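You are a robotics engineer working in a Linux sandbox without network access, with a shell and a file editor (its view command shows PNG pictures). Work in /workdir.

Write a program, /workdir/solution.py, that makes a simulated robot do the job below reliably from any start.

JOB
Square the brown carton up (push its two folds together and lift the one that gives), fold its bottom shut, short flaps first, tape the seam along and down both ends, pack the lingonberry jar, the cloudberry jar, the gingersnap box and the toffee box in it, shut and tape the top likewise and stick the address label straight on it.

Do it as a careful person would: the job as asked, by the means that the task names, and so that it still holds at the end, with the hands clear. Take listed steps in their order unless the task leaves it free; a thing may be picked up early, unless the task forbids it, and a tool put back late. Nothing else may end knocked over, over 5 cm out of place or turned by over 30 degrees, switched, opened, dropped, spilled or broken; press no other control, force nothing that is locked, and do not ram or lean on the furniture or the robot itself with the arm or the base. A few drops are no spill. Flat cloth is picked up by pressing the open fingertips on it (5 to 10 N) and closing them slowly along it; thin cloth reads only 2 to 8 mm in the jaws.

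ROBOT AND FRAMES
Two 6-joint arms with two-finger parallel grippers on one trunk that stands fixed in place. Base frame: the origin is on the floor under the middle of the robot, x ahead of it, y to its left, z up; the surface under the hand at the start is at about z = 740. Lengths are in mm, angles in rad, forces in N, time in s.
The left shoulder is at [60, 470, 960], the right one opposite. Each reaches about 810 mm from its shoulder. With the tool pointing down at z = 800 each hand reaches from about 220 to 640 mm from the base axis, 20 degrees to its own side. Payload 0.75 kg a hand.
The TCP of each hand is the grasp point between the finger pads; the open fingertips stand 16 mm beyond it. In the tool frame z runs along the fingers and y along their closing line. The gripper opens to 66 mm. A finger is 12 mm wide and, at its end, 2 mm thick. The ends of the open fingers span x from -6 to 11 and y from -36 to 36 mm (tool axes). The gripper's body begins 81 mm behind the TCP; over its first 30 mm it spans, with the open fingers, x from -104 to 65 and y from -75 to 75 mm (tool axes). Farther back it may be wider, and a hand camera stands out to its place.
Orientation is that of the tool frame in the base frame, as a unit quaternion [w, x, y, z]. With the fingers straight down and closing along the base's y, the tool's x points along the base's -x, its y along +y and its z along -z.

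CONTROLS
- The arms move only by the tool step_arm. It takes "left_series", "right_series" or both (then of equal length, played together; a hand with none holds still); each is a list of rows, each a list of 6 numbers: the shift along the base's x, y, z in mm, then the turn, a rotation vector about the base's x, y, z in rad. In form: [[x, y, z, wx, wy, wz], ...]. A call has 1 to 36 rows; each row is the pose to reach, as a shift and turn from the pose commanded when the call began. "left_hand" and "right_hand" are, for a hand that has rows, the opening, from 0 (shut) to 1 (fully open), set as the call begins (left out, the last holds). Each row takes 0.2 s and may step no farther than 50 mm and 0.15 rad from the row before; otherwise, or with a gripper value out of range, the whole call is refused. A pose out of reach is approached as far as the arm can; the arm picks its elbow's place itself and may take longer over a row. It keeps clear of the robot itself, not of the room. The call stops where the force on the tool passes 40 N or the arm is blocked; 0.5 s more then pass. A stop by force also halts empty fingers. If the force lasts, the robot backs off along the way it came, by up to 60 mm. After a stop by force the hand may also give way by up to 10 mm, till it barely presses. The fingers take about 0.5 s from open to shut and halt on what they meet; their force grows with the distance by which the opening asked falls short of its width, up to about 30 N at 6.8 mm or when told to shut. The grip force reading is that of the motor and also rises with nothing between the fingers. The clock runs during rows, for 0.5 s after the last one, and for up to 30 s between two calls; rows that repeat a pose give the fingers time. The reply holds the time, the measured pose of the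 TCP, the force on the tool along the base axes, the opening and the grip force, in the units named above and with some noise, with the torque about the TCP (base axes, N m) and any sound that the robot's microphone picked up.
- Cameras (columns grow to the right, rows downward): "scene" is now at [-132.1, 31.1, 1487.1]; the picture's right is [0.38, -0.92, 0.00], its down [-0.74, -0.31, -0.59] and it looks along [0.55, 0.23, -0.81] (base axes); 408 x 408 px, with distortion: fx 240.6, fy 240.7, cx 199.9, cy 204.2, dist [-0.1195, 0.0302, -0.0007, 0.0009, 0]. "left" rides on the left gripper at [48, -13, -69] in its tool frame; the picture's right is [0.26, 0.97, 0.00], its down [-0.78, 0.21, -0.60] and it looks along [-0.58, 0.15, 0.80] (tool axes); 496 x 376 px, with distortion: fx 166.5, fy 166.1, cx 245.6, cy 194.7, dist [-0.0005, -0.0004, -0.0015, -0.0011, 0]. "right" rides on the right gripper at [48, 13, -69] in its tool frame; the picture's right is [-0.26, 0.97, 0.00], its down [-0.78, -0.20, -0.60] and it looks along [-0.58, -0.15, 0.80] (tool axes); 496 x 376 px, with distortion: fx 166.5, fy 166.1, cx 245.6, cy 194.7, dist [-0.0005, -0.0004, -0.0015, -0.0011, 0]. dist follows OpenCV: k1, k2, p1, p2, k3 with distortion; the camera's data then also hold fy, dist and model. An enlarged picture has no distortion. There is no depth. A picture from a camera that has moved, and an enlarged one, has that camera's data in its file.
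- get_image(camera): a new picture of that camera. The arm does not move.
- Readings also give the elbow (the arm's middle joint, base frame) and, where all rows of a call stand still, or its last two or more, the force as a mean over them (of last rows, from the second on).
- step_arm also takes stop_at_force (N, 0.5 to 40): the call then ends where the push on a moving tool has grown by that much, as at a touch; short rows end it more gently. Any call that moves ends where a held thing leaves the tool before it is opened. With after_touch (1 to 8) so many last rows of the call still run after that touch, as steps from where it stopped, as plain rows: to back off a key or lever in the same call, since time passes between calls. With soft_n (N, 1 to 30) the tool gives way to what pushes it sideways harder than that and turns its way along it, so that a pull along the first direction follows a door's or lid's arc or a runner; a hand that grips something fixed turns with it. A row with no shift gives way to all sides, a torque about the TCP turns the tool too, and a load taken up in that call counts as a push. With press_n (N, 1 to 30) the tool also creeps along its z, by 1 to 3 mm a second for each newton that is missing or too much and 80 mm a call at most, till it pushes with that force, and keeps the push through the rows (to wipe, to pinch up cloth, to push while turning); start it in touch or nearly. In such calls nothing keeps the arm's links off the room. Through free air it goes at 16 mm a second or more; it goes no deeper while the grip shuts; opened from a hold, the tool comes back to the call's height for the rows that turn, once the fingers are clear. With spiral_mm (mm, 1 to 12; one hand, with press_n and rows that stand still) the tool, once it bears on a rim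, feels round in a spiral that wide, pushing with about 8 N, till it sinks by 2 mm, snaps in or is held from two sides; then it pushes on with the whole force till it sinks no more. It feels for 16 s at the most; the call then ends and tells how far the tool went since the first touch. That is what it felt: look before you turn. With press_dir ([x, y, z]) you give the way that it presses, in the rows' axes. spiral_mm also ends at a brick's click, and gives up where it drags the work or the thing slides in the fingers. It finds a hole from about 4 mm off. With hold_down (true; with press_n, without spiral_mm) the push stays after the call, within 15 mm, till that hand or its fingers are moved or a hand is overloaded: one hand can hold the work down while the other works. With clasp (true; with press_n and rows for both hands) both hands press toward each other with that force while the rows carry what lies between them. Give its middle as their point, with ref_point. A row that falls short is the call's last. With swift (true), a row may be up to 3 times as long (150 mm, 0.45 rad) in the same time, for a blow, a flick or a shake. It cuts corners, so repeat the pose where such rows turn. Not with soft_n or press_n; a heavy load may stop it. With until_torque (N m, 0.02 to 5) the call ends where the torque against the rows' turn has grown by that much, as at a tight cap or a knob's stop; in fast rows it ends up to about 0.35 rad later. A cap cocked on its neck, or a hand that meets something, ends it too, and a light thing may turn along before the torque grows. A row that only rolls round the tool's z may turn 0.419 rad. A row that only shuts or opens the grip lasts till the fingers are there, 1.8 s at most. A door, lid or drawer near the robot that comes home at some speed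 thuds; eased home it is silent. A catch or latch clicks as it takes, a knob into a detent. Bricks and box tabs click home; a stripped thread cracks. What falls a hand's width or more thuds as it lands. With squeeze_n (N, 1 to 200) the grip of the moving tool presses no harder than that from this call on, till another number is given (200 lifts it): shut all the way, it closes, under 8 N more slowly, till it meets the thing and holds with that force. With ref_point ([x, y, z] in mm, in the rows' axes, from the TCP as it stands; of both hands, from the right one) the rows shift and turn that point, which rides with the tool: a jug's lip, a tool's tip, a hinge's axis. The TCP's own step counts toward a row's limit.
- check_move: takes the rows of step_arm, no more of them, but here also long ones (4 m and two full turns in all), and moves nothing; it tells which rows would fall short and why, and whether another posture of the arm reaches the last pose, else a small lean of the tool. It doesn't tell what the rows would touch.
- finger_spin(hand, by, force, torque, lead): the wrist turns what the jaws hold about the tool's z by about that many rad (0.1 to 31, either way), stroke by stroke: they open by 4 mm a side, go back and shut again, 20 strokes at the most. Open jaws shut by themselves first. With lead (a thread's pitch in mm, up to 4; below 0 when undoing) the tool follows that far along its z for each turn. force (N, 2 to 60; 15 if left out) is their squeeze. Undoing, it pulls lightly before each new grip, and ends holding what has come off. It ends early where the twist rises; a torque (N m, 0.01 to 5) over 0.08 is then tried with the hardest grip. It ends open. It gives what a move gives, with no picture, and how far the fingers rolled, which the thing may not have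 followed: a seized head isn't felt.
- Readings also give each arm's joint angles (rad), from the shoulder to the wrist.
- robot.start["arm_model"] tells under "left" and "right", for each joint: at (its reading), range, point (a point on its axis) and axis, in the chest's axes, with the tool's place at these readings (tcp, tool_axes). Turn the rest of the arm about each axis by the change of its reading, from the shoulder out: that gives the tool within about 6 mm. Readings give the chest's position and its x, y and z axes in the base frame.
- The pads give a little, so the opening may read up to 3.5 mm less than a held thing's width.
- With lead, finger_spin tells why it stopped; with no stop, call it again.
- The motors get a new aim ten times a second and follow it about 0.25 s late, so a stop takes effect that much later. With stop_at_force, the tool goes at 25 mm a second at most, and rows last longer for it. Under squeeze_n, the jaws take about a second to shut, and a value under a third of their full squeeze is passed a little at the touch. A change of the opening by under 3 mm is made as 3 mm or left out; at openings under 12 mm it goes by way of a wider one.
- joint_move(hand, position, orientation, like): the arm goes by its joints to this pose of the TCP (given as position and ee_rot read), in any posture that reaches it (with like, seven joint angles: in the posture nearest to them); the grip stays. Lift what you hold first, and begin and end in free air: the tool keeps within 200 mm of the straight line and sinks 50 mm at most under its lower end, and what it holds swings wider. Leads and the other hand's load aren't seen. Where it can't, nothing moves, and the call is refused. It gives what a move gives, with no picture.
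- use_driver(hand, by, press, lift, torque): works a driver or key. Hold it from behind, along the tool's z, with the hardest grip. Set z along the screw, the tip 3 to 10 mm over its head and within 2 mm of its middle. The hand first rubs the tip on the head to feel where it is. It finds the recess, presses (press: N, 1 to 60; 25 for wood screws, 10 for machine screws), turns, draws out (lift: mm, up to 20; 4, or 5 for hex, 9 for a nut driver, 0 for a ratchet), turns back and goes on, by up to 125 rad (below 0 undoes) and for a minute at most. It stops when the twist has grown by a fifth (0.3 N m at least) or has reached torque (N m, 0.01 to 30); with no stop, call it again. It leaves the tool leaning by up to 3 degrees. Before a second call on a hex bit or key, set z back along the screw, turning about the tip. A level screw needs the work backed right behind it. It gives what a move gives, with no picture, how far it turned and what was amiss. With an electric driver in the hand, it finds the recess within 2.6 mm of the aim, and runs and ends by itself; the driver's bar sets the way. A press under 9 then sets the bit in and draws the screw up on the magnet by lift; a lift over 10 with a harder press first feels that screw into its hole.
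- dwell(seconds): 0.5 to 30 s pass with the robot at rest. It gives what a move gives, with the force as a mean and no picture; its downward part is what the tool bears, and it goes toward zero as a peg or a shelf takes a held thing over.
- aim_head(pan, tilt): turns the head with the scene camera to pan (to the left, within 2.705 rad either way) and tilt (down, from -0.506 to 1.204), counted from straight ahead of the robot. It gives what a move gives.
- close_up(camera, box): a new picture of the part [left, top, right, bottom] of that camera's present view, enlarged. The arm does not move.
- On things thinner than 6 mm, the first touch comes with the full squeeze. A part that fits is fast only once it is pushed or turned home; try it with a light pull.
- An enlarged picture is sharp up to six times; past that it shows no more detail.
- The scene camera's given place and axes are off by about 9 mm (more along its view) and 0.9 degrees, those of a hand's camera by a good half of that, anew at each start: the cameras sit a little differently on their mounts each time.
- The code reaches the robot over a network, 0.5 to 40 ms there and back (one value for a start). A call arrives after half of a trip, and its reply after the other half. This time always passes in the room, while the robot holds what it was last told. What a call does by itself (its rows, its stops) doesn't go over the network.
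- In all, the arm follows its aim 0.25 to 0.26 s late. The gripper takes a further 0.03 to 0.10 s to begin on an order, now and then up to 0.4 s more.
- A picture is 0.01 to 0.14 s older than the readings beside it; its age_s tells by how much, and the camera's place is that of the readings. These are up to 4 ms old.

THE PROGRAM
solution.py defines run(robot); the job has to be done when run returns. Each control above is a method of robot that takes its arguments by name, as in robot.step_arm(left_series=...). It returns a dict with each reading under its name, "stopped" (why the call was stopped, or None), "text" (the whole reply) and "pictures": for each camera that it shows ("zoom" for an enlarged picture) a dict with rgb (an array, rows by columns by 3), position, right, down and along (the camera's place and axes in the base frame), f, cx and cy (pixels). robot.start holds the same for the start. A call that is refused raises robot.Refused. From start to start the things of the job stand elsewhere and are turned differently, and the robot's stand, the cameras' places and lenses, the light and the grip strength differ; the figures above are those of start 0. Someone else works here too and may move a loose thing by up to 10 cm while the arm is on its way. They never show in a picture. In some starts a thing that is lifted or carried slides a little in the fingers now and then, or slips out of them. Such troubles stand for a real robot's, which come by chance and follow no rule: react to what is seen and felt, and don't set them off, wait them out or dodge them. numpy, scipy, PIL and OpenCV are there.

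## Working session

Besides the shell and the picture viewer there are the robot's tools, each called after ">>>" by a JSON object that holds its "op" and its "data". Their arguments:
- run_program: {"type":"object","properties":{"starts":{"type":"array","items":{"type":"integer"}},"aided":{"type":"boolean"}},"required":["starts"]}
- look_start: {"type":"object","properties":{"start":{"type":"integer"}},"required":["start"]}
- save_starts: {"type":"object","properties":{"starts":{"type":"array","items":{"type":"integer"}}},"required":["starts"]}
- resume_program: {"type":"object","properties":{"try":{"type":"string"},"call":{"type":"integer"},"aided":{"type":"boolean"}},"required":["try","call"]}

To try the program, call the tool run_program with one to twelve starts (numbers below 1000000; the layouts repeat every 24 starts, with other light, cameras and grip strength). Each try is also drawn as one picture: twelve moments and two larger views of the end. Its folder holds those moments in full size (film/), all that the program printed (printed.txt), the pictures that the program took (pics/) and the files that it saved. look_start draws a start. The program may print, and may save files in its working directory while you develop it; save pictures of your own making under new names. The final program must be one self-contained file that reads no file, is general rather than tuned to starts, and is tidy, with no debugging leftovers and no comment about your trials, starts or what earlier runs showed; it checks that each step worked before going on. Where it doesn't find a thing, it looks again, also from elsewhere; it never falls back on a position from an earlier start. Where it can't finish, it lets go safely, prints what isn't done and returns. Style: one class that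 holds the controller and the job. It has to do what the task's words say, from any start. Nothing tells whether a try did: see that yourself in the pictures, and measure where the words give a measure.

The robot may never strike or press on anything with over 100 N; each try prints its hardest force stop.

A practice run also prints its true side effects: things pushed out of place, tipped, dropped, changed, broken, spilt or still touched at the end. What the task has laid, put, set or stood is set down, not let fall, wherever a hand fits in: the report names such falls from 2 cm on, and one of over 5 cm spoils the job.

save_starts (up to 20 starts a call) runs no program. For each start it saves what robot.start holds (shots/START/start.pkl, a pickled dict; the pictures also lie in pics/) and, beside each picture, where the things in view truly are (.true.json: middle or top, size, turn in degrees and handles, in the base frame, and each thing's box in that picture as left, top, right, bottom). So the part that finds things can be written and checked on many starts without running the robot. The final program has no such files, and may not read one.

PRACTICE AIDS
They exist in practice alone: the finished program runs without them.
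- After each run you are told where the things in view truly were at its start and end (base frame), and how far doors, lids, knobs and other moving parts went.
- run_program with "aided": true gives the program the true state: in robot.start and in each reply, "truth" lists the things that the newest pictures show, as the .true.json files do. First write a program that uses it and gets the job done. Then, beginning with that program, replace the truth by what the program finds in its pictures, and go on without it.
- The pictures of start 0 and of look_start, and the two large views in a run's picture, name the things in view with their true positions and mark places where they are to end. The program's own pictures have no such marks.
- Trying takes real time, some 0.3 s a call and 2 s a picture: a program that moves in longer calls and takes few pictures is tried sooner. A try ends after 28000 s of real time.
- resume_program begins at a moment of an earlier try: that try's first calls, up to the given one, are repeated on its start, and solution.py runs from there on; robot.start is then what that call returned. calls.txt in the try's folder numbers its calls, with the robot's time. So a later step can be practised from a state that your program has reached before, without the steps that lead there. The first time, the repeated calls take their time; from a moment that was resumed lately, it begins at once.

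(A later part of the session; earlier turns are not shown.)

```bash
cd /workdir/dev; cat c3_plan.py c4_shape.py | tail -c +29400; cat c5_job.py
```

```text
est[0] + 1.5:
                    break
            else:
                best = (room, candidate)
                if room >= enough:
                    break
        return best

    def room_for(self, ways, opening, beat, without=(), **options):
        return self.choose(ways, self.obstacles('carton', *without), [], 12, beat, openings=dict.fromkeys(HANDS, opening), **options)[0]

    def standing_place(self, lying, top, beat=-12.0):
        """Where a lying carton can be stood up."""
        x, y = lying['floor'][0][:2]
        yaw = yaw_of(lying['floor'])
        places = (standing_carton(u, v, w, top) for w in (yaw, -90) for v in (y, y + 40, y - 40) for u in (330, 300, 360, 275))
        return self.best_of(places, [lambda c, b: self.foot_room(lying, carried(lying, c['frame'], 12)[1:]) + 5,
                                     lambda c, b: self.room_for(self.pinch_ways(lying, c), 30, max(b, beat))], 10)

    def squaring_place(self, flat):
        """The nearest place where there is room to square the flat carton up and stand it up, and how far to shove it."""
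        x, y = within(flat['floor'], (vec(70, 0, 0), np.eye(3)))[0][:2]
        yaw = yaw_of(flat['floor'])
        moves = sorted(itertools.product(range(370, 481, 20), range(-160, 161, 20), {-90, -80, -70, -100, yaw}),
                       key=lambda m: math.hypot(m[0] - x, m[1], 2 * (m[2] - yaw)))
        places = itertools.chain([flat], (lying_carton(u - 70 * cos(w), y + v - 70 * sin(w), w, flat['lean']) for u, v, w in moves))
        least = min(self.foot_room(flat, [flat['frame']]) - 1, 8)
        places = (c for c in places if self.foot_room(flat, [between(flat['frame'], c['frame'], t) for t in (0.3, 0.6, 1)]) >= least)
        return self.best_of(((c, shove) for c in places for shove in (45, 0, 80)), [
            lambda c, b: self.room_for(self.square_ways(*c), 0, b),
            lambda c, b: np.inf if c[0] is flat else self.room_for(self.drag_ways(flat, c[0]), 66, b),
            lambda c, b: self.standing_place(squared(c[0]), BOTTOM_UP, b)[0]], 6)

    def lying_place(self, carton, beat=-12.0):
        """Where the carton, its bottom taped, can be rolled over and then stood up."""
        y = carton['floor'][0][1]
        places = (lying_carton(u, y + v, w, shut=True) for w in (-85, -70) for v in (-30, 0, -70) for u in (420, 445, 400, 470))
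        return self.best_of(places, [
            lambda c, b: self.foot_room(carton, carried(carton, (c['frame'][0], c['frame'][1] @ rx(180)), 10)[1:]) + 5,
            lambda c, b: self.room_for(self.roll_over_ways(carton, c), 26, max(b, beat)),
            lambda c, b: self.standing_place(c, UPRIGHT, max(b, beat))[0]], 10)

    def working_place(self, top):
        """Where the hands have room to shut and tape the carton."""
        gone = ITEMS if top == UPRIGHT else ()
        free = self.obstacles('carton', 'gun', *gone)
        grips = {'left': 66, 'right': 22}
        shut = lambda c: {**c, 'upper': np.full(4, 90.0)}
        tests = [lambda c, b: self.foot_room(c, [c['frame']]) + 5,
                 lambda c, b: self.last_end_way(shut(c), GUN_GRASP, free)[0],
                 lambda c, b: self.room_for(self.short_flap_ways(c), 66, b, gone) + 5,
                 lambda c, b: self.room_for(self.long_flap_ways(c), 0, b, gone) + 5,
                 lambda c, b: self.choose(self.first_end_ways(shut(c), GUN_GRASP), free, carton_boxes(shut(c)), 20, b, openings=grips,
                                          held={'right': placed(GUN_GRASP, GUN)}, bends=TAPING)[0]]
        if top == BOTTOM_UP:
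            tests.append(lambda c, b: self.lying_place(shut(c), b - 5)[0] + 5)
        else:
            tests += [lambda c, b: self.room_for(self.long_flap_ways(c, True), 0, b - 5) + 5,
                      lambda c, b: self.room_for(self.long_flap_ways({**c, 'upper': SPLAYED}), 0, b - 5, gone) + 5]
        spots = sorted(itertools.product(range(300, 441, 20), range(-240, -19, 20), (-45, -55, -65, -75)),
                       key=lambda s: math.hypot(s[0] - 350, s[1] + 100, 4 * (s[2] + 60)))
        return self.best_of((standing_carton(*s, top) for s in spots), tests, 15)

    def packing_way(self, name, dips=(78, 85, 70, 62)):
        sides = [b for (_, part), b in carton_panels(self.carton).items() if part != 'lower']
        avoid, best = self.obstacles('carton', name) + sides, (-np.inf,)
        for dip in dips:
            held = placed(relative(self.item_grasp(name, dip), (np.zeros(3), np.eye(3))), [block(-SIZES[name] / 2, SIZES[name] / 2)])
            found = self.choose(self.packing_ways(name, [dip]), avoid, [], 6, openings={'right': SIZES[name][1] + 8},
                                held={'right': [] if 'jar' in name else held}, bends={'right': 1})
            best = max(best, found, key=lambda f: f[0])
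        return best

    def item_room(self, hand, name, frame, dips, beat=-np.inf):
        return self.choose(self.item_ways(hand, name, frame, dips), self.obstacles(name), [], 8, beat,
                           openings={hand: min(66, SIZES[name][1] + 16)}, bends={hand: 1})

    def passing_place(self, name, dip):
        """Where the left hand can set an item down for the right hand to take it at this dip."""
        start, half = self.things[name], SIZES[name] / 2
        dips = [d for d in (75, 60, 48) if self.item_room('left', name, start, [d], 0)[0] > 1]
        others = self.obstacles(name, 'board')

        def places():
            for x, y in sorted(itertools.product(range(240, 481, 20), range(-220, 161, 20)), key=lambda p: math.hypot(p[0] - 300, p[1])):
                for yaw in (0,) if 'jar' in name else (-90, -65, -115, -40):
                    points = vec(x, y, TABLE + 4) + skin([block(-half * (1, 1, 0), half * (1, 1, 0))], 30) @ rz(yaw).T
                    board = gaps(points[:, None], self.world['board'])
                    if board.min() > 10 or gaps((points[:, None] + vec(x, y, TABLE + 4)) / 2, self.world['board']).max() < -3.9:
                        level = TABLE + (0 if board.min() > 10 else 8)
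                        if gaps((points + 15 * UP)[None], others)[0] > 18:
                            yield vec(x, y, level + half[2]), rz(yaw)

        room, place = self.best_of(places(), [lambda f, b: self.item_room('right', name, f, [dip], b)[0],
                                              lambda f, b: self.item_room('left', name, f, dips, b)[0]], 8)
        return room, place, dips


class Job:
    # ----------------------------------------------------------------- steps

    def set_carton(self, carton):
        self.carton = carton
        self.world['carton'] = carton_boxes(carton)

    def pick(self, what, ways, grips, touch=(), without=(), **options):
        """The way with the most room for a step: its key, its paths and the postures in which it begins."""
        grips = grips if isinstance(grips, dict) else dict.fromkeys(HANDS, grips)
        room, key, paths, tracks = self.choose(ways, self.obstacles('carton', *without), list(touch), openings=grips, **options)
        print(what, key, round(room))
        if room < -8:
            raise Failed(f'there is no room to {what}')
        return key, paths, {h: t[0] for h, t in tracks.items()}

    def begin(self, starts, opening):
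        """Bring hands to where a step begins; a hand that has no part in it waits aside."""
        self.park(*[h for h in HANDS if h not in starts])
        self.travel(starts, dict.fromkeys(starts, opening))

    def work(self, poses, push=None, **options):
        """Follow poses, and come to pushes, that are given in the carton's floor frame."""
        push = push and {h: self.carton['floor'][1] @ force for h, force in push.items()}
        return self.follow(on_floor(self.carton, poses), push=push, **options)

    def spot(self, hand, point):
        """Where a point of the tool is in the carton's floor frame."""
        return relative(self.carton['floor'], within(self.pose(hand), (vec(*point), np.eye(3))))[0]

    def rise(self, hands, by, **options):
        return self.follow({h: [raised(self.aimed(h), by)] for h in hands}, **{'stride': 12, **options})

    def drag(self, goal):
        _, paths, starts = self.pick('drag the carton', self.drag_ways(self.carton, goal), 66)
        self.begin(starts, 66)
        level = self.touch_down({h: relative(self.carton['floor'], path[1]) for h, path in paths.items()}); print('   level', *np.round(list(level.values()), 1))
        self.follow({h: [raised(pose, level[h] - 1.5) for pose in path[2:]] for h, path in paths.items()}, stride=7, press_n=4, press_dir=[0, 0, -1]); print(self.reading['text'][-300:] if 0 else '')
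        self.show(*paths)
        self.rise(paths, 65)
        for hand in paths:
            self.take_in(hand, 1.0)
        self.set_carton(goal)
        self.park(*paths)
        self.see_carton()

    def touch_down(self, poses):
        """Lower the hands to about these poses, till they bear on something; gives how far each then is above its pose."""
        def pressing(hand):
            return vec(-self.lag(hand)[2] / 1.6, self.reading[hand + '_ft_force'][2] / 9)

        self.work([lifted(poses, 22)])
        self.work([lifted(poses, 7)], stride=4, rest=1)
        free, loose = {h: pressing(h) for h in poses}, list(poses)
        for height in np.arange(5.5, -14, -1.5):
            self.work([{h: raised(poses[h], height) for h in loose}], rest=1)
            loose = [h for h in loose if (pressing(h) - free[h]).max() < 1]
            if not loose:
                return {h: self.pose(h)[0][2] - TABLE - poses[h][0][2] for h in poses}
        raise Failed('a hand finds nothing to bear on')

    def lift_fold(self, shove, keys, height):
        """Push the flat carton's folds together, the right one at this height, and lift it."""
        def at(lean, squeeze, sink=2.5):
            return {h: raised(self.at_fold(h, lean, squeeze, shove, *keys[h]), level[h] - sink * (h == 'left')) for h in HANDS}

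        def chord():
            return np.linalg.norm(self.spot('left', TOE) - self.spot('right', TOE))

        def rep(tag):
            p = [self.spot(h, TOE) for h in HANDS]
            self.picture('scene'); T=self.truth
            print('  ', tag, p[0][::2], p[1][::2], '%.1f' % chord(), 'F', *[round((self.carton['floor'][1].T @ self.reading[h + '_ft_force'])[0]) for h in HANDS], T['left wall']['now'], 'fold z %.0f' % (8.4 + (T['back wall']['centre'][2] - 750.5) * 1.42))
        level = dict.fromkeys(HANDS, 0.0)
        down = {h: raised(pose, -(pose[0] + pose[1] @ HEEL)[2]) for h, pose in at(2, -12).items()}
        level = self.touch_down(down); print('   level', *np.round(list(level.values()), 1))
        lean = math.degrees((height - 2) / 140)
        self.work([at(lean, -12)], stride=1); rep('level')
        pressed, flat = 0.0, None
        for squeeze in range(5, 56, 3):
            self.work([at(lean + 0.24 * max(0.0, pressed - 5), squeeze)], stride=4, rest=1)
            pressed = chord() - 340 + squeeze
            if pressed > 8:
                flat = flat or chord()
                if squeeze % 9 == 2: rep(squeeze)
                if chord() < flat - 3:
                    break
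                if pressed > 40 or max(np.linalg.norm(self.reading[h + '_ft_force']) for h in HANDS) > 31:
                    self.call('dwell', seconds=3); rep('dwell')
                    break
        self.work([at(22, 0.7 * squeeze), at(35, 0.35 * squeeze)], stride=6); rep('up')
        if self.mock() or self.truth['left wall']['now'] > 15:
            self.work([at(48, 4), at(60, 2, 0)], stride=6)
            return True
        self.work([at(22, 0.6 * squeeze), at(lean + 1, 6)], stride=6)
        self.work([at(lean, -12)], stride=5)
        self.rise(HANDS, 60)
        return False

    def square_up(self):
        room, (place, shove) = self.squaring_place(self.carton)
        print('squaring place', round(room), place['floor'][0], yaw_of(place['floor']), shove)
        if place is not self.carton:
            self.drag(place)

        def at(*stations):
            return [{h: self.at_fold(h, lean, squeeze, shove, *keys[h]) for h in HANDS} for lean, squeeze in stations]

        for height in (6.5, 7.5, 5.5):
            keys, _, starts = self.pick('square the carton up', self.square_ways(self.carton, shove), 0)
            self.begin(starts, 0)
            if self.lift_fold(shove, keys, height):
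                break
            self.park(*HANDS)
            self.see_carton()
        else:
            raise Failed('the carton does not open')
        self.work(at((70, 2), (80, 2), (88, 0)), stride=6)
        self.probe('upright')
        self.work(at(*[(lean, 0) for lean in (95, 102, 110, 120, 130, 140, 148)]), stride=6)
        self.probe('over')
        self.work(at(*[(lean, 0) for lean in (135, 120, 105, 89)]), stride=8)
        self.work([{h: (p + vec(SIDE[h] * 14, 0, 6), r) for h, (p, r) in at((88, 0))[0].items()}])
        shoved = within(self.carton['floor'], (vec(shove, 0, 0), np.eye(3)))
        home = squared(self.carton)
        self.set_carton(squared({'floor': shoved}))
        self.park('left')
        if shove:
            p, r = at((88, 0))[0]['right']
            self.work([{'right': (p + vec(x, 0, z), r)} for x, z in ((14, -60), (-shove, -60), (14 - shove, -60), (20 - shove, 10))], stride=10)
            self.set_carton(home)
        self.park('right')
        self.see_carton()

    def carry(self, goal):
        _, paths, starts = self.pick('carry the carton', self.pinch_ways(self.carton, goal), 30)
        (hand, path), = paths.items()
        self.begin(starts, 30)
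        self.settle(hand)
        self.follow({hand: path[1:2]}, stride=8)
        self.grip({hand: 0})
        self.follow({hand: path[2:-2]}, stride=15)
        self.follow({hand: path[-2:-1]}, stride=4)
        self.grip({hand: 30})
        self.follow({hand: path[-1:]}, stride=12)
        self.set_carton(goal)
        self.park(hand)
        self.see_carton()

    def stand_up(self, top):
        room, goal = self.working_place(top)
        print('working place', round(room), goal['floor'][0], yaw_of(goal['floor']))
        if min(self.foot_room(self.carton, carried(self.carton, goal['frame'], 12)[1:]),
               self.room_for(self.pinch_ways(self.carton, goal), 30, 0)) < 6:
            self.carry(self.standing_place(self.carton, top)[1])
        self.carry(goal)

    def fold_short_flaps(self):
        top = self.carton['top']
        keys, _, starts = self.pick('fold the short flaps', self.short_flap_ways(self.carton), 66)

        def at(*angles):
            return [{h: self.at_short_flap(h, top, a, *keys[h]) for h in HANDS} for a in angles]

        self.begin(starts, 66)
        self.work(at(-25))
        self.work(at(*range(-15, 121, 15)), stride=10)
        self.work(at(135, 145, 155, 163) if top == BOTTOM_UP else at(130, 138), stride=4)
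        self.call('dwell', seconds=6)
        self.work(at(125, 105, 80, 50), stride=12)
        self.rise(HANDS, 50)
        self.carton['upper'][[1, 3]] = 90
        self.see_carton()

    def fold_long_flaps(self):
        top = self.carton['top']
        keys, paths, starts = self.pick('fold the long flaps', self.long_flap_ways(self.carton), 0)

        def at(*stations):
            return [{h: self.at_long_flap(h, top, *station, *keys[h]) for h in HANDS} for station in stations]

        self.begin(starts, 0)
        self.follow({h: p[1:3] for h, p in paths.items()}, stride=12)
        self.work(at(*[(a, 55) for a in (-55, -40, -20, -5, 10, 25, 45) if a > max(self.carton['upper'][[0, 2]]) - 15],
                     (60, 50), (75, 45), (90, 42), (95, 42)), stride=8)
        self.call('dwell', seconds=5)
        self.work(at((70, 45), (45, 50), (30, 55)), stride=12)
        self.rise(HANDS, 50)
        self.carton['upper'][[0, 2]] = 50
        self.set_carton(self.carton)
        self.park(*HANDS)
        self.see_carton()

    def splay(self):
        top = self.carton['top']
        keys, _, starts = self.pick('bend the long flaps out', self.long_flap_ways(self.carton, True), 0)

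        def at(*angles):
            return [{h: self.at_long_flap(h, top, a, 55, *keys[h], True) for h in HANDS} for a in angles]

        self.begin(starts, 0)
        self.work(at(20, *range(0, -111, -22)), stride=8)
        self.call('dwell', seconds=4)
        self.work(at(-85, -60, -35), stride=10)
        self.rise(HANDS, 60)
        self.set_carton({**self.carton, 'upper': SPLAYED.copy()})
        self.park(*HANDS)
        self.see_carton()

    def take_gun(self):
        self.see_gun()
        _, paths, starts = self.pick('take the tape gun', self.gun_ways(self.things['gun']), 45, without=('gun',), bends={'right': 1}, enough=5)
        path = paths['right']
        self.begin(starts, 45)
        self.follow({'right': [raised(path[1], 35)]})
        self.settle('right')
        self.follow({'right': path[1:2]}, stride=10)
        self.grip({'right': 0}, 5)
        del self.world['gun']
        self.follow({'right': path[2:-1]}, stride=10, swing=0.06)
        self.grasp, self.held['right'] = GUN_GRASP, placed(GUN_GRASP, GUN)
        self.opening['right'] = 22
        self.follow({'right': path[-1:]}, stride=12)

    def put_gun_back(self):
        self.see_grasp()
        grasp, held = self.grasp, self.held['right']
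        self.grasp, self.held['right'] = None, []
        ways = ((key, {'right': paths['right'][::-1]}) for key, paths in self.gun_ways(self.things['gun'], grasp))
        _, paths, starts = self.pick('put the tape gun back', ways, 45, bends={'right': 1}, enough=5)
        self.grasp, self.held['right'] = grasp, held
        path = paths['right']
        self.travel(starts, pace=0.6)
        self.see_grasp()
        self.follow({'right': path[1:2]}, stride=10)
        self.grasp, self.held['right'] = None, []
        self.follow({'right': path[2:-1]}, stride=8, swing=0.06)
        self.grip({'right': 45}, 4)
        self.follow({'right': path[-1:]}, stride=12)
        self.world['gun'] = placed(self.things['gun'], GUN)
        self.park('right')
        self.see_gun()

    def roller(self):
        """The roller's middle in the carton's floor frame, as the arm's readings have it."""
        return relative(self.carton['floor'], within(within(self.pose('right'), self.grasp), (ROLLER, np.eye(3))))[0]

    def guide(self, *stations, **options):
        """Take the roller through stations (way, lean, off), and note how far it strays from the seam."""
        self.work([{'right': self.at_seam(self.grasp, self.carton['top'], *s, y=self.steer)} for s in stations], **options)
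        self.steer = np.clip(self.steer - 0.8 * self.roller()[1], -16, 16)

    def stick(self, way, lean):
        """Press the roller on till the tape is heard to take; gives the depth of the push."""
        self.guide((way, lean, 8), stride=10, rest=1)
        middle, normal = outline(self.carton['top'], way)
        for off in np.arange(0, -30, -3):
            self.guide((way, lean, off), stride=3, rest=1)
            push = (self.roller() - middle) @ normal - off
            print('   stick', off, round(push, 1), self.heard())
            if 'rip' in self.heard() or push > 16:
                return off - 2
        raise Failed('the tape does not take')

    def hold_down(self, hold, clear):
        top = self.carton['top']
        above = within(self.carton['floor'], self.on_top(top, clear + 20, *hold))
        self.travel({'left': self.posture('left', above)}, {'left': 66})
        self.work([{'left': self.on_top(top, z, *hold)} for z in (clear, -24)], stride=9)

    def let_go(self):
        self.rise(['left'], 50, stride=9)
        self.set_carton({**self.carton, 'upper': np.full(4, 90.0)})
        self.park('left')

    def tape(self):
        shut = {**self.carton, 'upper': np.full(4, 90.0)}
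        (lean, hold), _, starts = self.pick('tape the right end', self.first_end_ways(shut, self.grasp), {'left': 66, 'right': 22},
                                            carton_boxes(shut), bends=TAPING)
        self.travel({'right': starts['right']}, pace=0.6)
        self.hold_down(hold, 45)
        self.see_carton()
        self.see_grasp()
        self.steer = 0.0
        off = self.stick(FIRST, lean); self.gun_rep('stuck')
        self.guide((122, lean, off), stride=6); self.gun_rep('wall')
        self.guide((122, lean, 12), (110, 0.7 * lean, 18), (90, -15, 18), stride=8)
        off = self.stick(90, -15); self.gun_rep('top')
        for way in (60, 25):
            self.guide((way, -5, off), stride=8)
        self.gun_rep('way')
        self.let_go()
        for way in (-15, -55, -98):
            self.guide((way, 15, off), stride=8)
        self.gun_rep('way')
        self.see_carton()
        room, lean, hold = self.last_end_way(self.carton, self.grasp, self.obstacles('carton'))
        print('last end', room, lean, hold)
        self.steer = 0.0
        self.guide((-98, 20, 11), (-111, 35, 12), (-125, lean, 12), (LAST + 12, lean, 12), stride=7); self.gun_rep('hover')
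        self.hold_down(hold, 10); self.dump('held%d' % self.carton['top'])
        off = self.stick(LAST + 12, lean); self.gun_rep('stuck')
        self.guide((LAST, lean, off), stride=6); self.gun_rep('down')
        self.guide((LAST, lean, 16), stride=5)
        self.let_go()
        self.rise(['right'], 150, stride=10); self.gun_rep('up')

    def shut_end(self):
        self.fold_short_flaps()
        self.fold_long_flaps(); self.dump('folded%d' % self.carton['top'])
        self.take_gun()
        self.tape(); self.dump('taped%d' % self.carton['top'])
        self.put_gun_back()
        self.see_carton()

    def roll_over(self):
        room, goal = self.lying_place(self.carton)
        keys, paths, starts = self.pick('turn the carton over', self.roll_over_ways(self.carton, goal), 26)
        self.begin(starts, 26)
        self.follow({h: p[1:2] for h, p in paths.items()})
        self.settle(*HANDS)
        frames = carried(self.carton, (goal['frame'][0], goal['frame'][1] @ rx(180)), 10)
        clasped = {h: [within(f, self.at_end_wall(h, 7, *keys[h])) for f in frames] for h in HANDS}
        self.follow({h: p[:1] for h, p in clasped.items()}, stride=4, rest=1); self.probe('clasp')
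        self.follow({h: p[1:-1] for h, p in clasped.items()}, stride=8, swing=0.06); self.probe('rolled')
        self.follow({h: p[-1:] for h, p in clasped.items()}, stride=3); self.probe('down')
        self.follow({h: p[-2:] for h, p in paths.items()}, stride=6)
        self.set_carton(goal)
        self.park(*HANDS)
        self.see_carton()

    def take_item(self, hand, name, dips):
        """Gives the dip at which the hand holds it."""
        room, dip, paths, tracks = self.item_room(hand, name, self.things[name], dips)
        print('take', name, hand, dip, round(room))
        above, on = paths[hand]
        self.begin({hand: tracks[hand][0]}, min(66, SIZES[name][1] + 16))
        self.follow({hand: [raised(on, 35)]})
        self.settle(hand)
        self.follow({hand: [on]}, stride=8)
        self.grip({hand: 0}, 6, squeeze_n=20 if 'jar' in name else 9)
        self.opening[hand] = SIZES[name][1]
        del self.world[name]
        self.follow({hand: [above]}, stride=10); self.show(hand)
        self.held[hand] = placed(relative(self.item_grasp(name, dip), (np.zeros(3), np.eye(3))), [block(-SIZES[name] / 2, SIZES[name] / 2)])
        return dip

    def set_item(self, hand, name, frame, path, start):
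        self.travel({hand: start}, pace=0.8)
        self.follow({hand: path[1:-1] + [raised(path[-1], 12)]}, stride=12)
        self.settle(hand)
        self.follow({hand: path[-1:]}, stride=4); self.probe('set'); self.show(hand)
        self.grip({hand: SIZES[name][1] + 10}, 4, squeeze_n=200)
        self.held[hand] = []
        self.follow({hand: path[-2::-1]}, stride=10)
        self.things[name] = frame[0], rz(yaw_of(frame))
        self.world[name] = item_boxes(name, self.things[name])

    def pack(self):
        for name in ITEMS:
            self.see_items()
            room, (dip, frame), paths, tracks = self.packing_way(name)
            print('pack', name, dip, round(room))
            if self.item_room('right', name, self.things[name], [dip])[0] < 5:
                room, place, dips = self.passing_place(name, dip)
                print('pass', round(room), place[0], yaw_of(place), dips)
                dips = [self.item_room('left', name, place, dips)[1]]
                self.take_item('left', name, dips)
                _, _, way, track = self.item_room('left', name, place, dips)
                self.set_item('left', name, place, way['left'], track['left'][0])
                self.park('left')
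                self.see_items()
            self.take_item('right', name, [dip])
            self.set_item('right', name, frame, paths['right'], tracks['right'][0])
            self.park('right')
            self.see_carton(); self.see_items(name)
```

```bash
cd /workdir/dev; cat dev.py mock.py mk.py lg.sh sn.sh tr.py
```

```text
import pickle, time, json, os
np.set_printoptions(precision=1, suppress=True, linewidth=170)
TRACE=[]
class Dev:
    n=0
    def call(self,name,**k):
        self.n+=1
        r=super().call(name,**k)
        if not hasattr(self,'truth'): self.truth={}
        self.take_truth(r)
        if 'left_position' in r: TRACE.append(dict(n=self.n,name=name,t=r['time_s'],stop=r['stopped'],floor=getattr(self,'carton',{}).get('floor'),**{h:dict(q=self.joints(h),aim=self.aim[h].copy(),read=self.read_joints(h),slack=self.slack[h].copy(),trim=self.trim[h].copy(),err=self.joint_error[h].copy(),moved=h+'_series' in k,F=np.array(r[h+'_ft_force']),T=np.array(r[h+'_wrist_torque']),w=r[h+'_gripper_width']) for h in HANDS}))
        if r.get('stopped'): print('STOP',self.n,r['stopped'][:90])
        for l in r['text'].split('\n'):
            if not l.startswith(('time_s','left_','right_','chest','head pan','left joints','right joints','picture','truth','taken','stops so far','stopped in')) and 'times; it has' not in l and l.strip() and name!='check_move' and not self.mock(): print('  >>',self.n,l[:200])
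        return r
    def take_truth(self,r):
        if r.get('truth'):
            self.fresh=set()
            for t in r['truth']:
                if getattr(self,'gauge',None):
                    a,d=self.gauge; t=dict(t); f=lambda p:[round(float(v),1) for v in rz(a)@vec(*p)+d]
                    if 'centre' in t: t['centre']=f(t['centre'])
                    if 'yaw' in t: t['yaw']=round(t['yaw']+a,1)
                    if t.get('handles'): t['handles']=[f(h) for h in t['handles']]
                k=t['name'].replace('brown carton ','').replace('brown ',''); self.truth[k]=t; self.fresh.add(k)
    def free_way(self,hand,goal,*a):
        t=time.time(); w=super().free_way(hand,goal,*a)
        if getattr(self,'verbose',0) or time.time()-t>3: print('   way',hand,'%.1fs'%(time.time()-t),*[np.degrees(q).round().astype(int) for q in [self.aim[hand]]+w])
        return w
    def show(self,*hs,tag=''):
        for h in hs:
            p,R=self.pose(h)
            print(self.n,tag,h[0],'p',p,'lag',self.lag(h),'rot',np.degrees(turn_of(self.aimed(h)[1]@R.T)),'F',np.round(self.reading[h+'_ft_force']),'w',self.width(h),self.reading[h+'_gripper_force'])
    def cs(self,tag=''):
        ab=lambda k:''.join(w[:2] if i==0 else w[0].upper() for i,w in enumerate(k.split()))
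        c=self.truth.get('carton') if 'carton' in self.fresh else None
        print(self.n,tag,'%.0fs'%self.reading['time_s'],c and (c['centre'],c['yaw'],c['tilt']),' '.join('%s=%d'%(ab(k),t['now']) for k,t in sorted(self.truth.items()) if 'now' in t and k in self.fresh))
    def dump(self,name):
        pickle.dump({k:v for k,v in self.__dict__.items() if k not in('robot','reading','heard','ties','log')},open(name+'.pkl','wb')); print('saved',name,'at call',self.n)
    def snap(self,P,span=450,name=None):
        """scene close-up around a point"""
        if getattr(self,'head',None)!=tuple(self.reading['head pan, tilt']) or not hasattr(self,'ov'):
            self.ov=self.picture('scene'); self.head=tuple(self.reading['head pan, tilt'])
        v=self.corrected('scene',self.ov); u=project(v,P)[0]; r=span/2*v['f']/np.linalg.norm(P-v['position'])
        u=np.clip(u,r+1,407-r)
        z=self.corrected('scene',self.enlarged('scene',(u[0]-r,u[1]-r,u[0]+r,u[1]+r)))
        if name: cv2.imwrite('s%03d_%s.png'%(self.n,name),z['rgb'][...,::-1])
        return z

tcp=lambda tip,R:(tip-16*R[:,2],R)
def gun(roller,travel,theta,dip=0,pinch=vec(-38,-18,-7)):
    t=rz(travel)[:,0]; c,s=math.cos(math.radians(theta)),math.sin(math.radians(theta))
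    x=-c*UP-s*t; y=-c*t+s*UP; G=np.column_stack([x,y,np.cross(x,y)])
    return roller+G@(pinch-vec(141.5,-50.5,0)), G@ry(-dip)@DOWN
def gun_truth(b):
    g=b.truth['blue tape gun']
    if not g['handles']: return vec(0,0,0),np.eye(3)
    C=vec(*g['centre']); d=unit(vec(*g['handles'][0])-C); y=b.pose('right')[1][:,1]
    z=unit(np.cross(-d,y)); G=np.column_stack([-d,np.cross(z,-d),z])@rz(-math.degrees(math.atan2(18,94)))
    return C+G@vec(141.5,-50.5,0),G
def gun_show(b,tag=''):
    r,G=gun_truth(b); p,R=b.pose('right')
    print('    roller',r,'in hand',R.T@(r-p),'twist',np.degrees(turn_of(R.T@G@DOWN)),'qlag',(b.aim['right']-b.joints('right'))*1000,[ (k,v) for k,v in b.truth.items() if 'tape' in k and 'gun' not in k])
def at(point,R,local): return point-R@np.asarray(local,float),R
def cframe(b):
    c=b.truth['carton']; O=vec(*c['centre'][:2],TABLE); Rc=rz(c['yaw']); return (lambda x,y,z:O+Rc@vec(x,y,z)),c['yaw']
def cpose(b):
    """carton axes (x along the long walls, y toward the top flaps, z from front wall to back wall) and the front wall's centre"""
    T=b.truth; c=vec(*T['carton']['centre']); g=lambda k:vec(*T[k]['centre'])
    return c
def flaps(b,tag=''):
    b.picture('scene'); b.cs(tag)
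def sframe(b):
    """standing carton: W(x along, y across, z) about its middle"""
    c=b.truth['carton']; yaw=c['yaw']; t=b.truth['right wall']['now'] if 'right wall' in b.fresh else b.truth['left wall']['now']
    up=1 if c['centre'][2]>830 else -1
    O=vec(*c['centre'][:2],TABLE)+rz(yaw)@vec(70*math.cos(math.radians(t)),up*71.75,0)
    return (lambda x,y,z:O+rz(yaw)@vec(x,y,z)),yaw
def gun_grasp(b):
    b.picture('scene')
    if type(b.robot).__name__=='Mock': return getattr(b,'grasp',None) or (vec(-159,-31,111),ry(38.3)@DOWN)
    r,G=gun_truth(b); p,R=b.pose('right'); b.grasp=(R.T@(r-p),R.T@G); return b.grasp
def gun2(grasp,roller,travel,theta):
    t=rz(travel)[:,0]; c,s=math.cos(math.radians(theta)),math.sin(math.radians(theta))
    x=-c*UP-s*t; y=-c*t+s*UP; R=np.column_stack([x,y,np.cross(x,y)])@grasp[1].T
    return roller-R@grasp[0],R
def gun_rel(b,W,yaw,tag=''):
    r,G=gun_truth(b); p,R=b.pose('right'); Y=rz(yaw); T=b.truth; g=Y.T@G
    print(b.n,tag,'roller',Y.T@(r-W(0,0,0)),'phi %.0f side %.0f skew %.0f'%(math.degrees(math.atan2(g[0,0],-g[2,0])),math.degrees(math.asin(g[2,2])),math.degrees(math.asin(g[0,2]))),'inhand',R.T@(r-p),'lag',b.lag('right'),'F',np.round(Y.T@b.reading['right_ft_force']),'w',b.width('right'),'| cart',T['carton']['centre'],T['carton']['yaw'],T['carton']['tilt'],[T[k+' bottom flap']['now'] for k in('front','back')],[(k,v) for k,v in T.items() if 'tape' in k and 'gun' not in k])

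LEAF={0:(175,116,318,117),1:(241,96,385,83),2:(185,92,325,71),3:(218,71,362,50),4:(215,94,357,80),5:(216,85,357,86),6:(218,64,358,80),7:(234,104,378,84),8:(233,55,372,90),9:(215,87,357,89),10:(210,107,348,81),11:(184,105,322,122),12:(172,100,307,128),13:(255,103,395,77),14:(176,52,318,75),15:(217,113,355,96),16:(253,88,394,98),17:(215,107,355,103),18:(162,81,302,63),19:(166,85,306,104),20:(230,78,370,80),21:(250,52,395,53),22:(235,82,376,101),23:(172,65,312,78)}
class Truth:
    """perception stand-ins"""
    def note(s,name,score,frame):
        k={'label':'address label','gun':'blue tape gun','board':'preserve board'}.get(name,name); t=s.truth.get(k)
        if 'jar' in k and t: t=min([s.truth[j] for j in ITEMS[2:]],key=lambda t:np.linalg.norm(frame[0]-t['centre']))
        if s.joint_error['left'].any() and score<0.55 and name!='board': print('  ',name[:8],'%.2f'%score,*([(frame[0]-t['centre'])[:2],'' if 'jar' in k else round(wrap(yaw_of(frame)-t['yaw'],180),1)] if t else [frame[0][:2]]),end='\n' if name==ITEMS[3] else ';')
    def set_gauge(s):
        P=[(s.things[n][0][:2],vec(*s.truth[k]['centre'][:2])) for n,k in (('carton','carton'),('label','address label'),('gun','blue tape gun'),('toffee box',)*2,('gingersnap box',)*2) if n in s.things and k in s.truth]
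        A,Bq=map(np.array,zip(*P)); f=lambda x:(Bq@rz(x[0])[:2,:2].T+x[1:]-A).ravel()
        x=least_squares(f,np.zeros(3),loss='cauchy').x; s.gauge=(x[0],vec(*x[1:],0)); print('gauge',x,f(x)); s.picture('scene')
    def mock(s): return type(s.robot).__name__=='Mock'
    def true_world(s,i):
        T=s.truth; fr=lambda t:(vec(*t['centre']),rz(t['yaw']))
        s.set_thing('board',fr(T['preserve board'])); s.things['label']=fr(T['address label'])
        s.things.update({k:fr(T[k]) for k in ITEMS})
        for k in ITEMS: s.world[k]=item_boxes(k,s.things[k])
        if 'address label' in T: s.world['label']=placed(fr(T['address label']),[block((-60,-35,-75),(60,85,0)),block((-38,-57,-2),(38,0,0))])
        s.things['gun']=fr(T['blue tape gun']); s.world['gun']=placed(s.things['gun'],GUN)
        u=LEAF[i]; p,q=vec(900-3*u[1],700-3*u[0],TABLE),vec(900-3*u[3],700-3*u[2],TABLE)
        s.world['leaflet']=placed(((p+q)/2,rz(bearing(q-p))@rx(-15)),[block((-215,0,0),(215,20,280))])
    def true_carton(s):
        T=s.truth; c=T['carton']; yaw=c['yaw']; x,y,z=c['centre']
        t=[T[k]['now'] for k in('right wall','left wall') if k in s.fresh] or [T.get('left wall',{'now':88})['now']]; t=t[0]
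        now=lambda k,e:T.get('%s %s flap'%(k,e),{'now':0})['now']
        if c['tilt']<45: return lying_carton(x,y,yaw,t)
        if c['tilt']>135:
            o=vec(x,y,0)+rz(yaw)@vec(70*cos(t),0,0); k=lying_carton(*(o-rz(yaw)@vec(70*cos(t),0,0))[:2],yaw,t,True); k['upper']=vec(*[now(a,'top') for a in('back','right','front','left')]); return k
        up=1 if z>830 else -1; o=vec(x,y,0)+rz(yaw)@vec(70*cos(t),up*71.75,0)
        if up>0: return standing_carton(o[0],o[1],yaw,BOTTOM_UP,[now(a,'bottom') for a in('front','right','back','left')],t)
        return standing_carton(o[0],o[1],yaw,UPRIGHT,[now(a,'top') for a in('back','right','front','left')],180-t)
    def record(s,tag,P,span=430):
        z=s.snap(P,span,tag); s.picture('scene') if 0 else 0
        if not s.mock(): pickle.dump(dict(tag=tag,view=z,truth={k:dict(v) for k,v in s.truth.items()},fresh=set(s.fresh),prior=getattr(s,'carton',None),q={h:s.joints(h) for h in HANDS},open={h:s.width(h) for h in HANDS},grasp=s.grasp,world=dict(s.world)),open('d%03d_%s.pkl'%(s.n,tag),'wb'))
    def probe(s,tag):
        s.picture('scene'); s.record(tag,s.carton['frame'][0]); s.cs(tag); print('    lag',s.lag('left'),s.lag('right'))
    def see_items(s,name=None):
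        s.picture('scene')
        if s.mock(): return
        for k in ITEMS:
            if k in s.fresh: t=s.truth[k]; s.things[k]=vec(*t['centre']),rz(t['yaw']); s.world[k]=item_boxes(k,s.things[k])
        if name: print('   in carton',name,name in s.fresh,relative(s.carton['floor'],s.things[name])[0],round(yaw_of(relative(s.carton['floor'],s.things[name]))),s.truth[name]['tilt'])
    def see_carton(s):
        s.picture('scene')
        if s.mock(): s.set_carton(getattr(s,'carton',None) or s.true_carton()); return
        fr=set(s.fresh); c=s.true_carton(); s.record('carton',c['frame'][0]); s.fresh=fr; s.set_carton(c); print(s.n,'%.0fs carton'%s.reading['time_s'],c['floor'][0][:2],round(bearing(c['floor'][1][:,0])),'tilt',s.truth['carton']['tilt'],'lean',c['lean'],c['upper'])
    def see_gun(s):
        s.picture('scene'); g=s.truth['blue tape gun']; s.things['gun']=vec(*g['centre']),rz(g['yaw']); s.world['gun']=placed(s.things['gun'],GUN); print(s.n,'gun',g['centre'],g['yaw'],g['tilt'])
    def true_grasp(s):
        s.picture('scene')
        if s.mock(): return GUN_GRASP
        g=s.truth['blue tape gun']; C=vec(*g['centre']); d=unit(vec(*g['handles'][0])-C); p,R=s.pose('right'); y=R@GUN_GRASP[1][:,1]
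        z=unit(np.cross(-d,y)); G=np.column_stack([-d,np.cross(z,-d),z])@rz(-math.degrees(math.atan2(18,94)))
        return relative((p,R),(C,G))
    def see_grasp(s):
        s.grasp=s.true_grasp(); s.held['right']=placed(s.grasp,GUN); s.show_grasp(s.grasp)
    def show_grasp(s,g,tag=''):
        print(s.n,tag,'grasp: roller',g[0]+g[1]@ROLLER,'turn',np.degrees(turn_of(g[1]@GUN_GRASP[1].T)),'q',np.degrees(s.joints('right')).round(),'w',s.width('right'))
    def gun_rep(s,tag):
        g=s.true_grasp(); fl=s.carton['floor']; loc=lambda pose,g:relative(fl,within(within(pose,g),(ROLLER,np.eye(3))))
        t,r,a=loc(s.pose('right'),g),loc(s.pose('right'),s.grasp),loc(s.aimed('right'),s.grasp); c=s.carton if s.mock() else s.true_carton()
        print(s.n,tag,'aim',a[0],'read',r[0],'true',t[0],'phi %.0f side %.0f'%(math.degrees(math.atan2(t[1][0,0],-t[1][2,0])),math.degrees(math.asin(t[1][2,2]))),'| cart',relative(fl,c['floor'])[0][:2],round(bearing(c['floor'][1][:,0])),s.truth['carton']['tilt'],c['upper'][[0,2]])
        s.log=getattr(s,'log',[])+[dict(tag=tag,aim=s.aim['right'].copy(),sent=s.sent['right'].copy(),read=s.read_joints('right'),err=s.joint_error['right'],slack=s.slack['right'].copy(),g=g,grasp=s.grasp,floor=fl,top=s.carton['top'],F=s.reading['right_ft_force'],T=s.reading['right_wrist_torque'])]
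LAYC= {0: [434.0, 280.0], 1: [506.0, 215.0], 2: [508.0, 156.0], 3: [518.0, 107.0], 4: [507.0, 249.0], 5: [534.0, 130.0], 6: [517.0, 141.0], 7: [467.0, 62.0], 8: [518.0, 76.0], 9: [484.0, 130.0], 10: [458.0, 92.0], 11: [427.0, 140.0], 12: [446.0, 340.0], 13: [504.0, 106.0], 14: [529.0, 271.0], 15: [519.0, 170.0], 16: [474.0, 16.0], 17: [446.0, 111.0], 18: [515.0, 246.0], 19: [467.0, 262.0], 20: [537.0, 179.0], 21: [592.0, 36.0], 22: [520.0, 124.0], 23: [497.0, 199.0]}
def layout_of(b): return min(LAYC,key=lambda i:np.hypot(*(vec(*LAYC[i])-b.truth['address label']['centre'][:2])))
def quiet(f):
    def run(robot):
        import contextlib,traceback,sys
        if type(robot).__name__=='Mock': return f(robot)
        out=sys.stdout
        with open('log.txt','w',buffering=1) as o, contextlib.redirect_stdout(o):
            try: f(robot); print('END')
            except Exception as e:
                tb=traceback.extract_tb(e.__traceback__); print('EXC',repr(e),[(t.name,t.lineno) for t in tb][-5:])
        pickle.dump(TRACE,open('trace.pkl','wb'))
        print(''.join(open('log.txt').readlines()[-1:]))
    return run
#!/usr/bin/env python3
"""kinematic dry run of ../solution.py: mock.py START [state.pkl]"""
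import sys,pickle,json,runpy,os,io,contextlib,traceback
import numpy as np
from c0_geom import *
class Refused(Exception): pass
class Mock:
    Refused=Refused
    def __init__(s,i,st):
        s.start=pickle.load(open(f'/workdir/shots/{i}/start.pkl','rb')); th={}
        for c in('scene','left','right'):
            for t in json.load(open(f'/workdir/shots/{i}/pics/000_{c}.true.json'))['things']: th[t['name']]=t
        if i==8: th['blue tape gun']={'name':'blue tape gun','centre':[427,-540,769],'yaw':-9,'tilt':0,'foot_top_z':[0,0],'handles':[]}
        if st and st.get('truth'): th.update({t['name']:t for t in st['truth'].values()})
        s.start['truth']=list(th.values()); s.r=dict(s.start); s.pics=s.start['pictures']; s.t=0
        s.q={h:np.delete(np.array(s.r[h+'_joint angles']),2) for h in HANDS}
        if st and 'sent' in st:
            s.q=dict(st['sent']); s.start=s.rep()
    def rep(s):
        r=dict(s.r); r['time_s']=s.t; r['text']='heard: rip'
        for h in HANDS: r[h+'_joint angles']=list(np.insert(s.q[h],2,0)); r[h+'_position']=list(forward(h,s.q[h])[0])
        for h in HANDS: r[h+'_ft_force']=[0,0,min(20,5*max(0,766-forward(h,s.q[h])[0][2]))]
        return r
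    def step_arm(s,**k):
        n=0
        for h in HANDS:
            if h+'_hand' in k: s.r[h+'_gripper_width']=66*k[h+'_hand']
            if h+'_series' not in k: continue
            p,R=forward(h,s.q[h]); n=len(k[h+'_series']); last=np.zeros(3),np.eye(3)
            for row in k[h+'_series']:
                T=turn(row[3:]); assert np.linalg.norm(row[:3]-last[0])<=50 and np.linalg.norm(turn_of(T@last[1].T))<=.15,'row too long'
                last=np.array(row[:3]),T
                q=min([inverse(h,p+row[:3],T@R,bd)[0] for bd in(1,-1)],key=lambda q:np.abs(q-s.q[h]).sum())
                if (q<JOINT_RANGE[:,0]).any() or (q>JOINT_RANGE[:,1]).any() or np.linalg.norm(forward(h,q)[0]-p-row[:3])>1: q=None
                if q is None: print('MOCK unreachable',h,p+row[:3],file=sys.stderr)
                else: s.q[h]=q
        s.t+=.2*n+.5
        return s.rep()
    def get_image(s,camera): return {**s.rep(),'pictures':s.pics}
    def close_up(s,camera,box): return {'text':'','stopped':None,'pictures':{'zoom':s.pics[camera]}}
    def aim_head(s,pan,tilt): return s.rep()
    def dwell(s,seconds): s.t+=seconds; return s.rep()
os.makedirs('/tmp/mock',exist_ok=True); 
g=runpy.run_path('/workdir/solution.py'); os.chdir('/tmp/mock')
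m=Mock(int(sys.argv[1]),pickle.load(open(g['STATE'],'rb')) if g.get('STATE') else None)
o=io.StringIO()
for k in('SAG','RUB','RUB_LOADED','GIVE'): setattr(g['B'],k,np.zeros(6))
try:
    with contextlib.redirect_stdout(o): g['run'](m)
    print(o.getvalue()[-6500:] if len(sys.argv)>2 else '','mock ok, %.0f s'%m.t)
except Exception: print(o.getvalue()[-600:]); traceback.print_exc(limit=-5)
#!/usr/bin/env python3
"""mk.py exp.py [state.pkl]: builds ../solution.py for an experiment"""
import sys,glob,base64,zlib,re,py_compile
src=''.join(open(f).read() for f in sorted(glob.glob('/workdir/dev/c[0-9]*.py')))
classes=[c for c in re.findall(r'^class (\w+):',src,re.M)]
src+='\n'+open('/workdir/dev/dev.py').read()
src+='\nclass B(Truth,Dev,%s):\n    def __init__(self,robot):\n        self.truth={}; self.fresh=set(); self.init_motion(robot)\n        if STATE:\n            st=pickle.load(open(STATE,"rb")); st.pop("heard",0); self.__dict__.update(st)\n            if "aim" not in st: [(self.restart(h),self.resync(h)) for h in HANDS]\n        self.take_truth(robot.start)\n'%','.join(classes[::-1])
src+='import base64,zlib\nSTATE=%r\n'%(__import__('os').path.abspath(sys.argv[2]) if len(sys.argv)>2 else None)
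src+=open(sys.argv[1]).read()+'\nrun=quiet(run)\n'
open('/workdir/solution.py','w').write(src); py_compile.compile('/workdir/solution.py',doraise=True)
#!/bin/bash
# lg.sh [start] [pattern to drop]: log of the newest run
d=$(ls -d /workdir/runs/*_start${1:-*} | tail -1); echo $d; grep -v "^left \(30\|None\)\|^right \(30\|None\)" $d/log.txt | cut -c1-${W:-190}
#!/bin/bash
# sn.sh [run]: montage of the snaps of the last run
python3 /workdir/dev/mont.py ${1:-L} ${2:-4} ${3:-400} 's[0-9]*.png'
"""tr.py START hand from to: trace of the newest run"""
import sys,glob,pickle
from c0_geom import *
np.set_printoptions(precision=1, suppress=True, linewidth=170)
d=sorted(glob.glob('/workdir/runs/*_start%s*'%sys.argv[1]))[-1]
for e in pickle.load(open(d+'/trace.pkl','rb')):
    if int(sys.argv[3])<=e['n']<=int(sys.argv[4]) and e['name']!='get_image':
        o=[]
        for h in [h for h in HANDS if h[0] in sys.argv[2]]:
            a=e[h]; p,R=forward(h,a['q']); pa,Ra=forward(h,a['aim']); f=e['floor']; tip=p+R@TOE
            o+=[f[1].T@(tip-f[0]),'lag',f[1].T@(pa+Ra@TOE-tip),'F',(f[1].T@a['F']).round().astype(int)]
            if 'q' in sys.argv[2]: o+=['dq',((a['aim']-a['q'])*1000).round().astype(int),np.degrees(a['q']).round().astype(int)]
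        print(e['n'],*o,'STOP' if e['stop'] else '')
```

```bash
cd /workdir/dev; W=330 ./lg.sh 125 | tail -32; sed -n '125,140p' ../runs/066_start125/calls.txt | cut -c1-250; python3 tr.py 125 rq 128 134
```

```text
square the carton up {'left': (-25, 62, 20), 'right': (-25, 55, 38)} 18
   level 3.8 -0.4
   level [-114.4    7.6] [253.1   6.3] 367.5 F -6 0 2.0 fold z 9
   11 [-105.1    7.1] [235.1   8.3] 340.2 F -18 10 2.0 fold z 9
   20 [-109.5    6. ] [230.8  11.4] 340.5 F -19 14 2.0 fold z 12
   29 [-114.3    6. ] [225.5  14.7] 340.0 F -19 21 2.1 fold z 16
   38 [-119.6    6.6] [219.9  17.8] 340.1 F -21 26 2.1 fold z 19
   dwell [-122.6    6.2] [217.   20.9] 340.3 F -21 25 2.1 fold z 22
   up [-104.5   12.4] [208.1  81.7] 320.3 F 7 3 30.8 fold z 110
82 upright 98s ([439.2, -209.7, 742.0], np.float64(-100.6), 0) baBF=0 baW=92 frBF=0 leBF=0 leTF=0 leW=87 riBF=0 riTF=0 riW=87
    lag [-7.4 -3.8  0.8] [-3.4  1.7 -2.5]
85 over 104s ([448.0, -233.8, 770.0], np.float64(-101.6), 17) baBF=0 baW=45 frBF=0 leBF=0 leTF=0 leW=135 riBF=0 riTF=0 riW=135
    lag [-23.  -22.4  24.6] [-10.8   7.3 -12.6]
STOP 89 stopped in row 5 (right hand): the force on the tool passed its limit at 50 N (the reading
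92 121s carton [ 436.  -233.7] -99 tilt 0 lean 85.5 [0. 0. 0. 0.]
saved sq at call 92
== sq done, cpu 1
working place 15 [ 340. -100.  740.] -55.0
carry the carton 8 6
104 149s carton [339.9 -98.9] -55 tilt 90 lean 83.6 [ 0.4 -0.   1.   0.5]
saved st at call 104
== st done, cpu 2
fold the short flaps {'left': (0,), 'right': (0,)} 40
113 172s carton [336.3 -96.8] -55 tilt 90 lean 88.7 [-1.4 96.1 -1.5 88.5]
fold the long flaps {'left': (-1, -12, 50), 'right': (1, -12, 50)} 11
122 195s carton [330.8 -97.2] -59 tilt 90 lean 90.5 [44.8 96.  47.6 88.5]
saved folded175 at call 122
123 gun [423.2, -513.6, 769.0] 4.4 0
take the tape gun (0, -1) 19
tape the right end (-45, (-12, 0, 0, 45)) 27
  >> 133 right hand out of reach, approached as far as the arm can: row 7 (row 7: the arm can't take that pose from this posture; short by 4.0 mm and 0.035 rad)
EXC Failed('the right arm did not get where it was sent') [('run', 1980), ('run', 2006), ('shut_end', 1531), ('tape', 1499), ('travel', 796)]
125 200.9 s step_arm
126 201.9 s step_arm
127 203.2 s step_arm
128 204.5 s step_arm
129 206.2 s step_arm
130 210.5 s step_arm
131 213.2 s step_arm
132 222.7 s step_arm
133 224.7 s step_arm
128 [ 400.8 -183.3    8.5] lag [1.3 2.7 0.5] F [0 2 4] dq [  6  -2   0  -9 -11  17] [-11  22 125   1  34 163] 
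129 [ 399.6 -183.6    7.2] lag [2.5 3.1 1.8] F [-2 -4  4] dq [  4  -6   0  -9 -12  17] [-11  22 125   1  34 163] 
130 [ 379.5 -170.5   41.2] lag [-0.   1.5  1.8] F [-9 -3  1] dq [  0 -12  11  10 -11   2] [-33  41 106  42  81 116] 
131 [ 379.7 -169.5  174.4] lag [-0.2  0.5 -1.5] F [  0   0 -11] dq [  2 -14  14  -3 -26  11] [-33  23 105  43  96 128] 
132 [265.8 177.1 410.4] lag [  24.  -157.1 -165.9] F [ 5 17 -1] dq [ -218    -6   982 -1332 -1479  -544] [18 10 85 47 21 90] 
133 [344.7 143.4 370.9] lag [ -55.  -123.4 -126.4] F [ 6 15 -3] dq [ -166    44   760  -770 -1158  -664] [15  7 98 15  2 97] 
```

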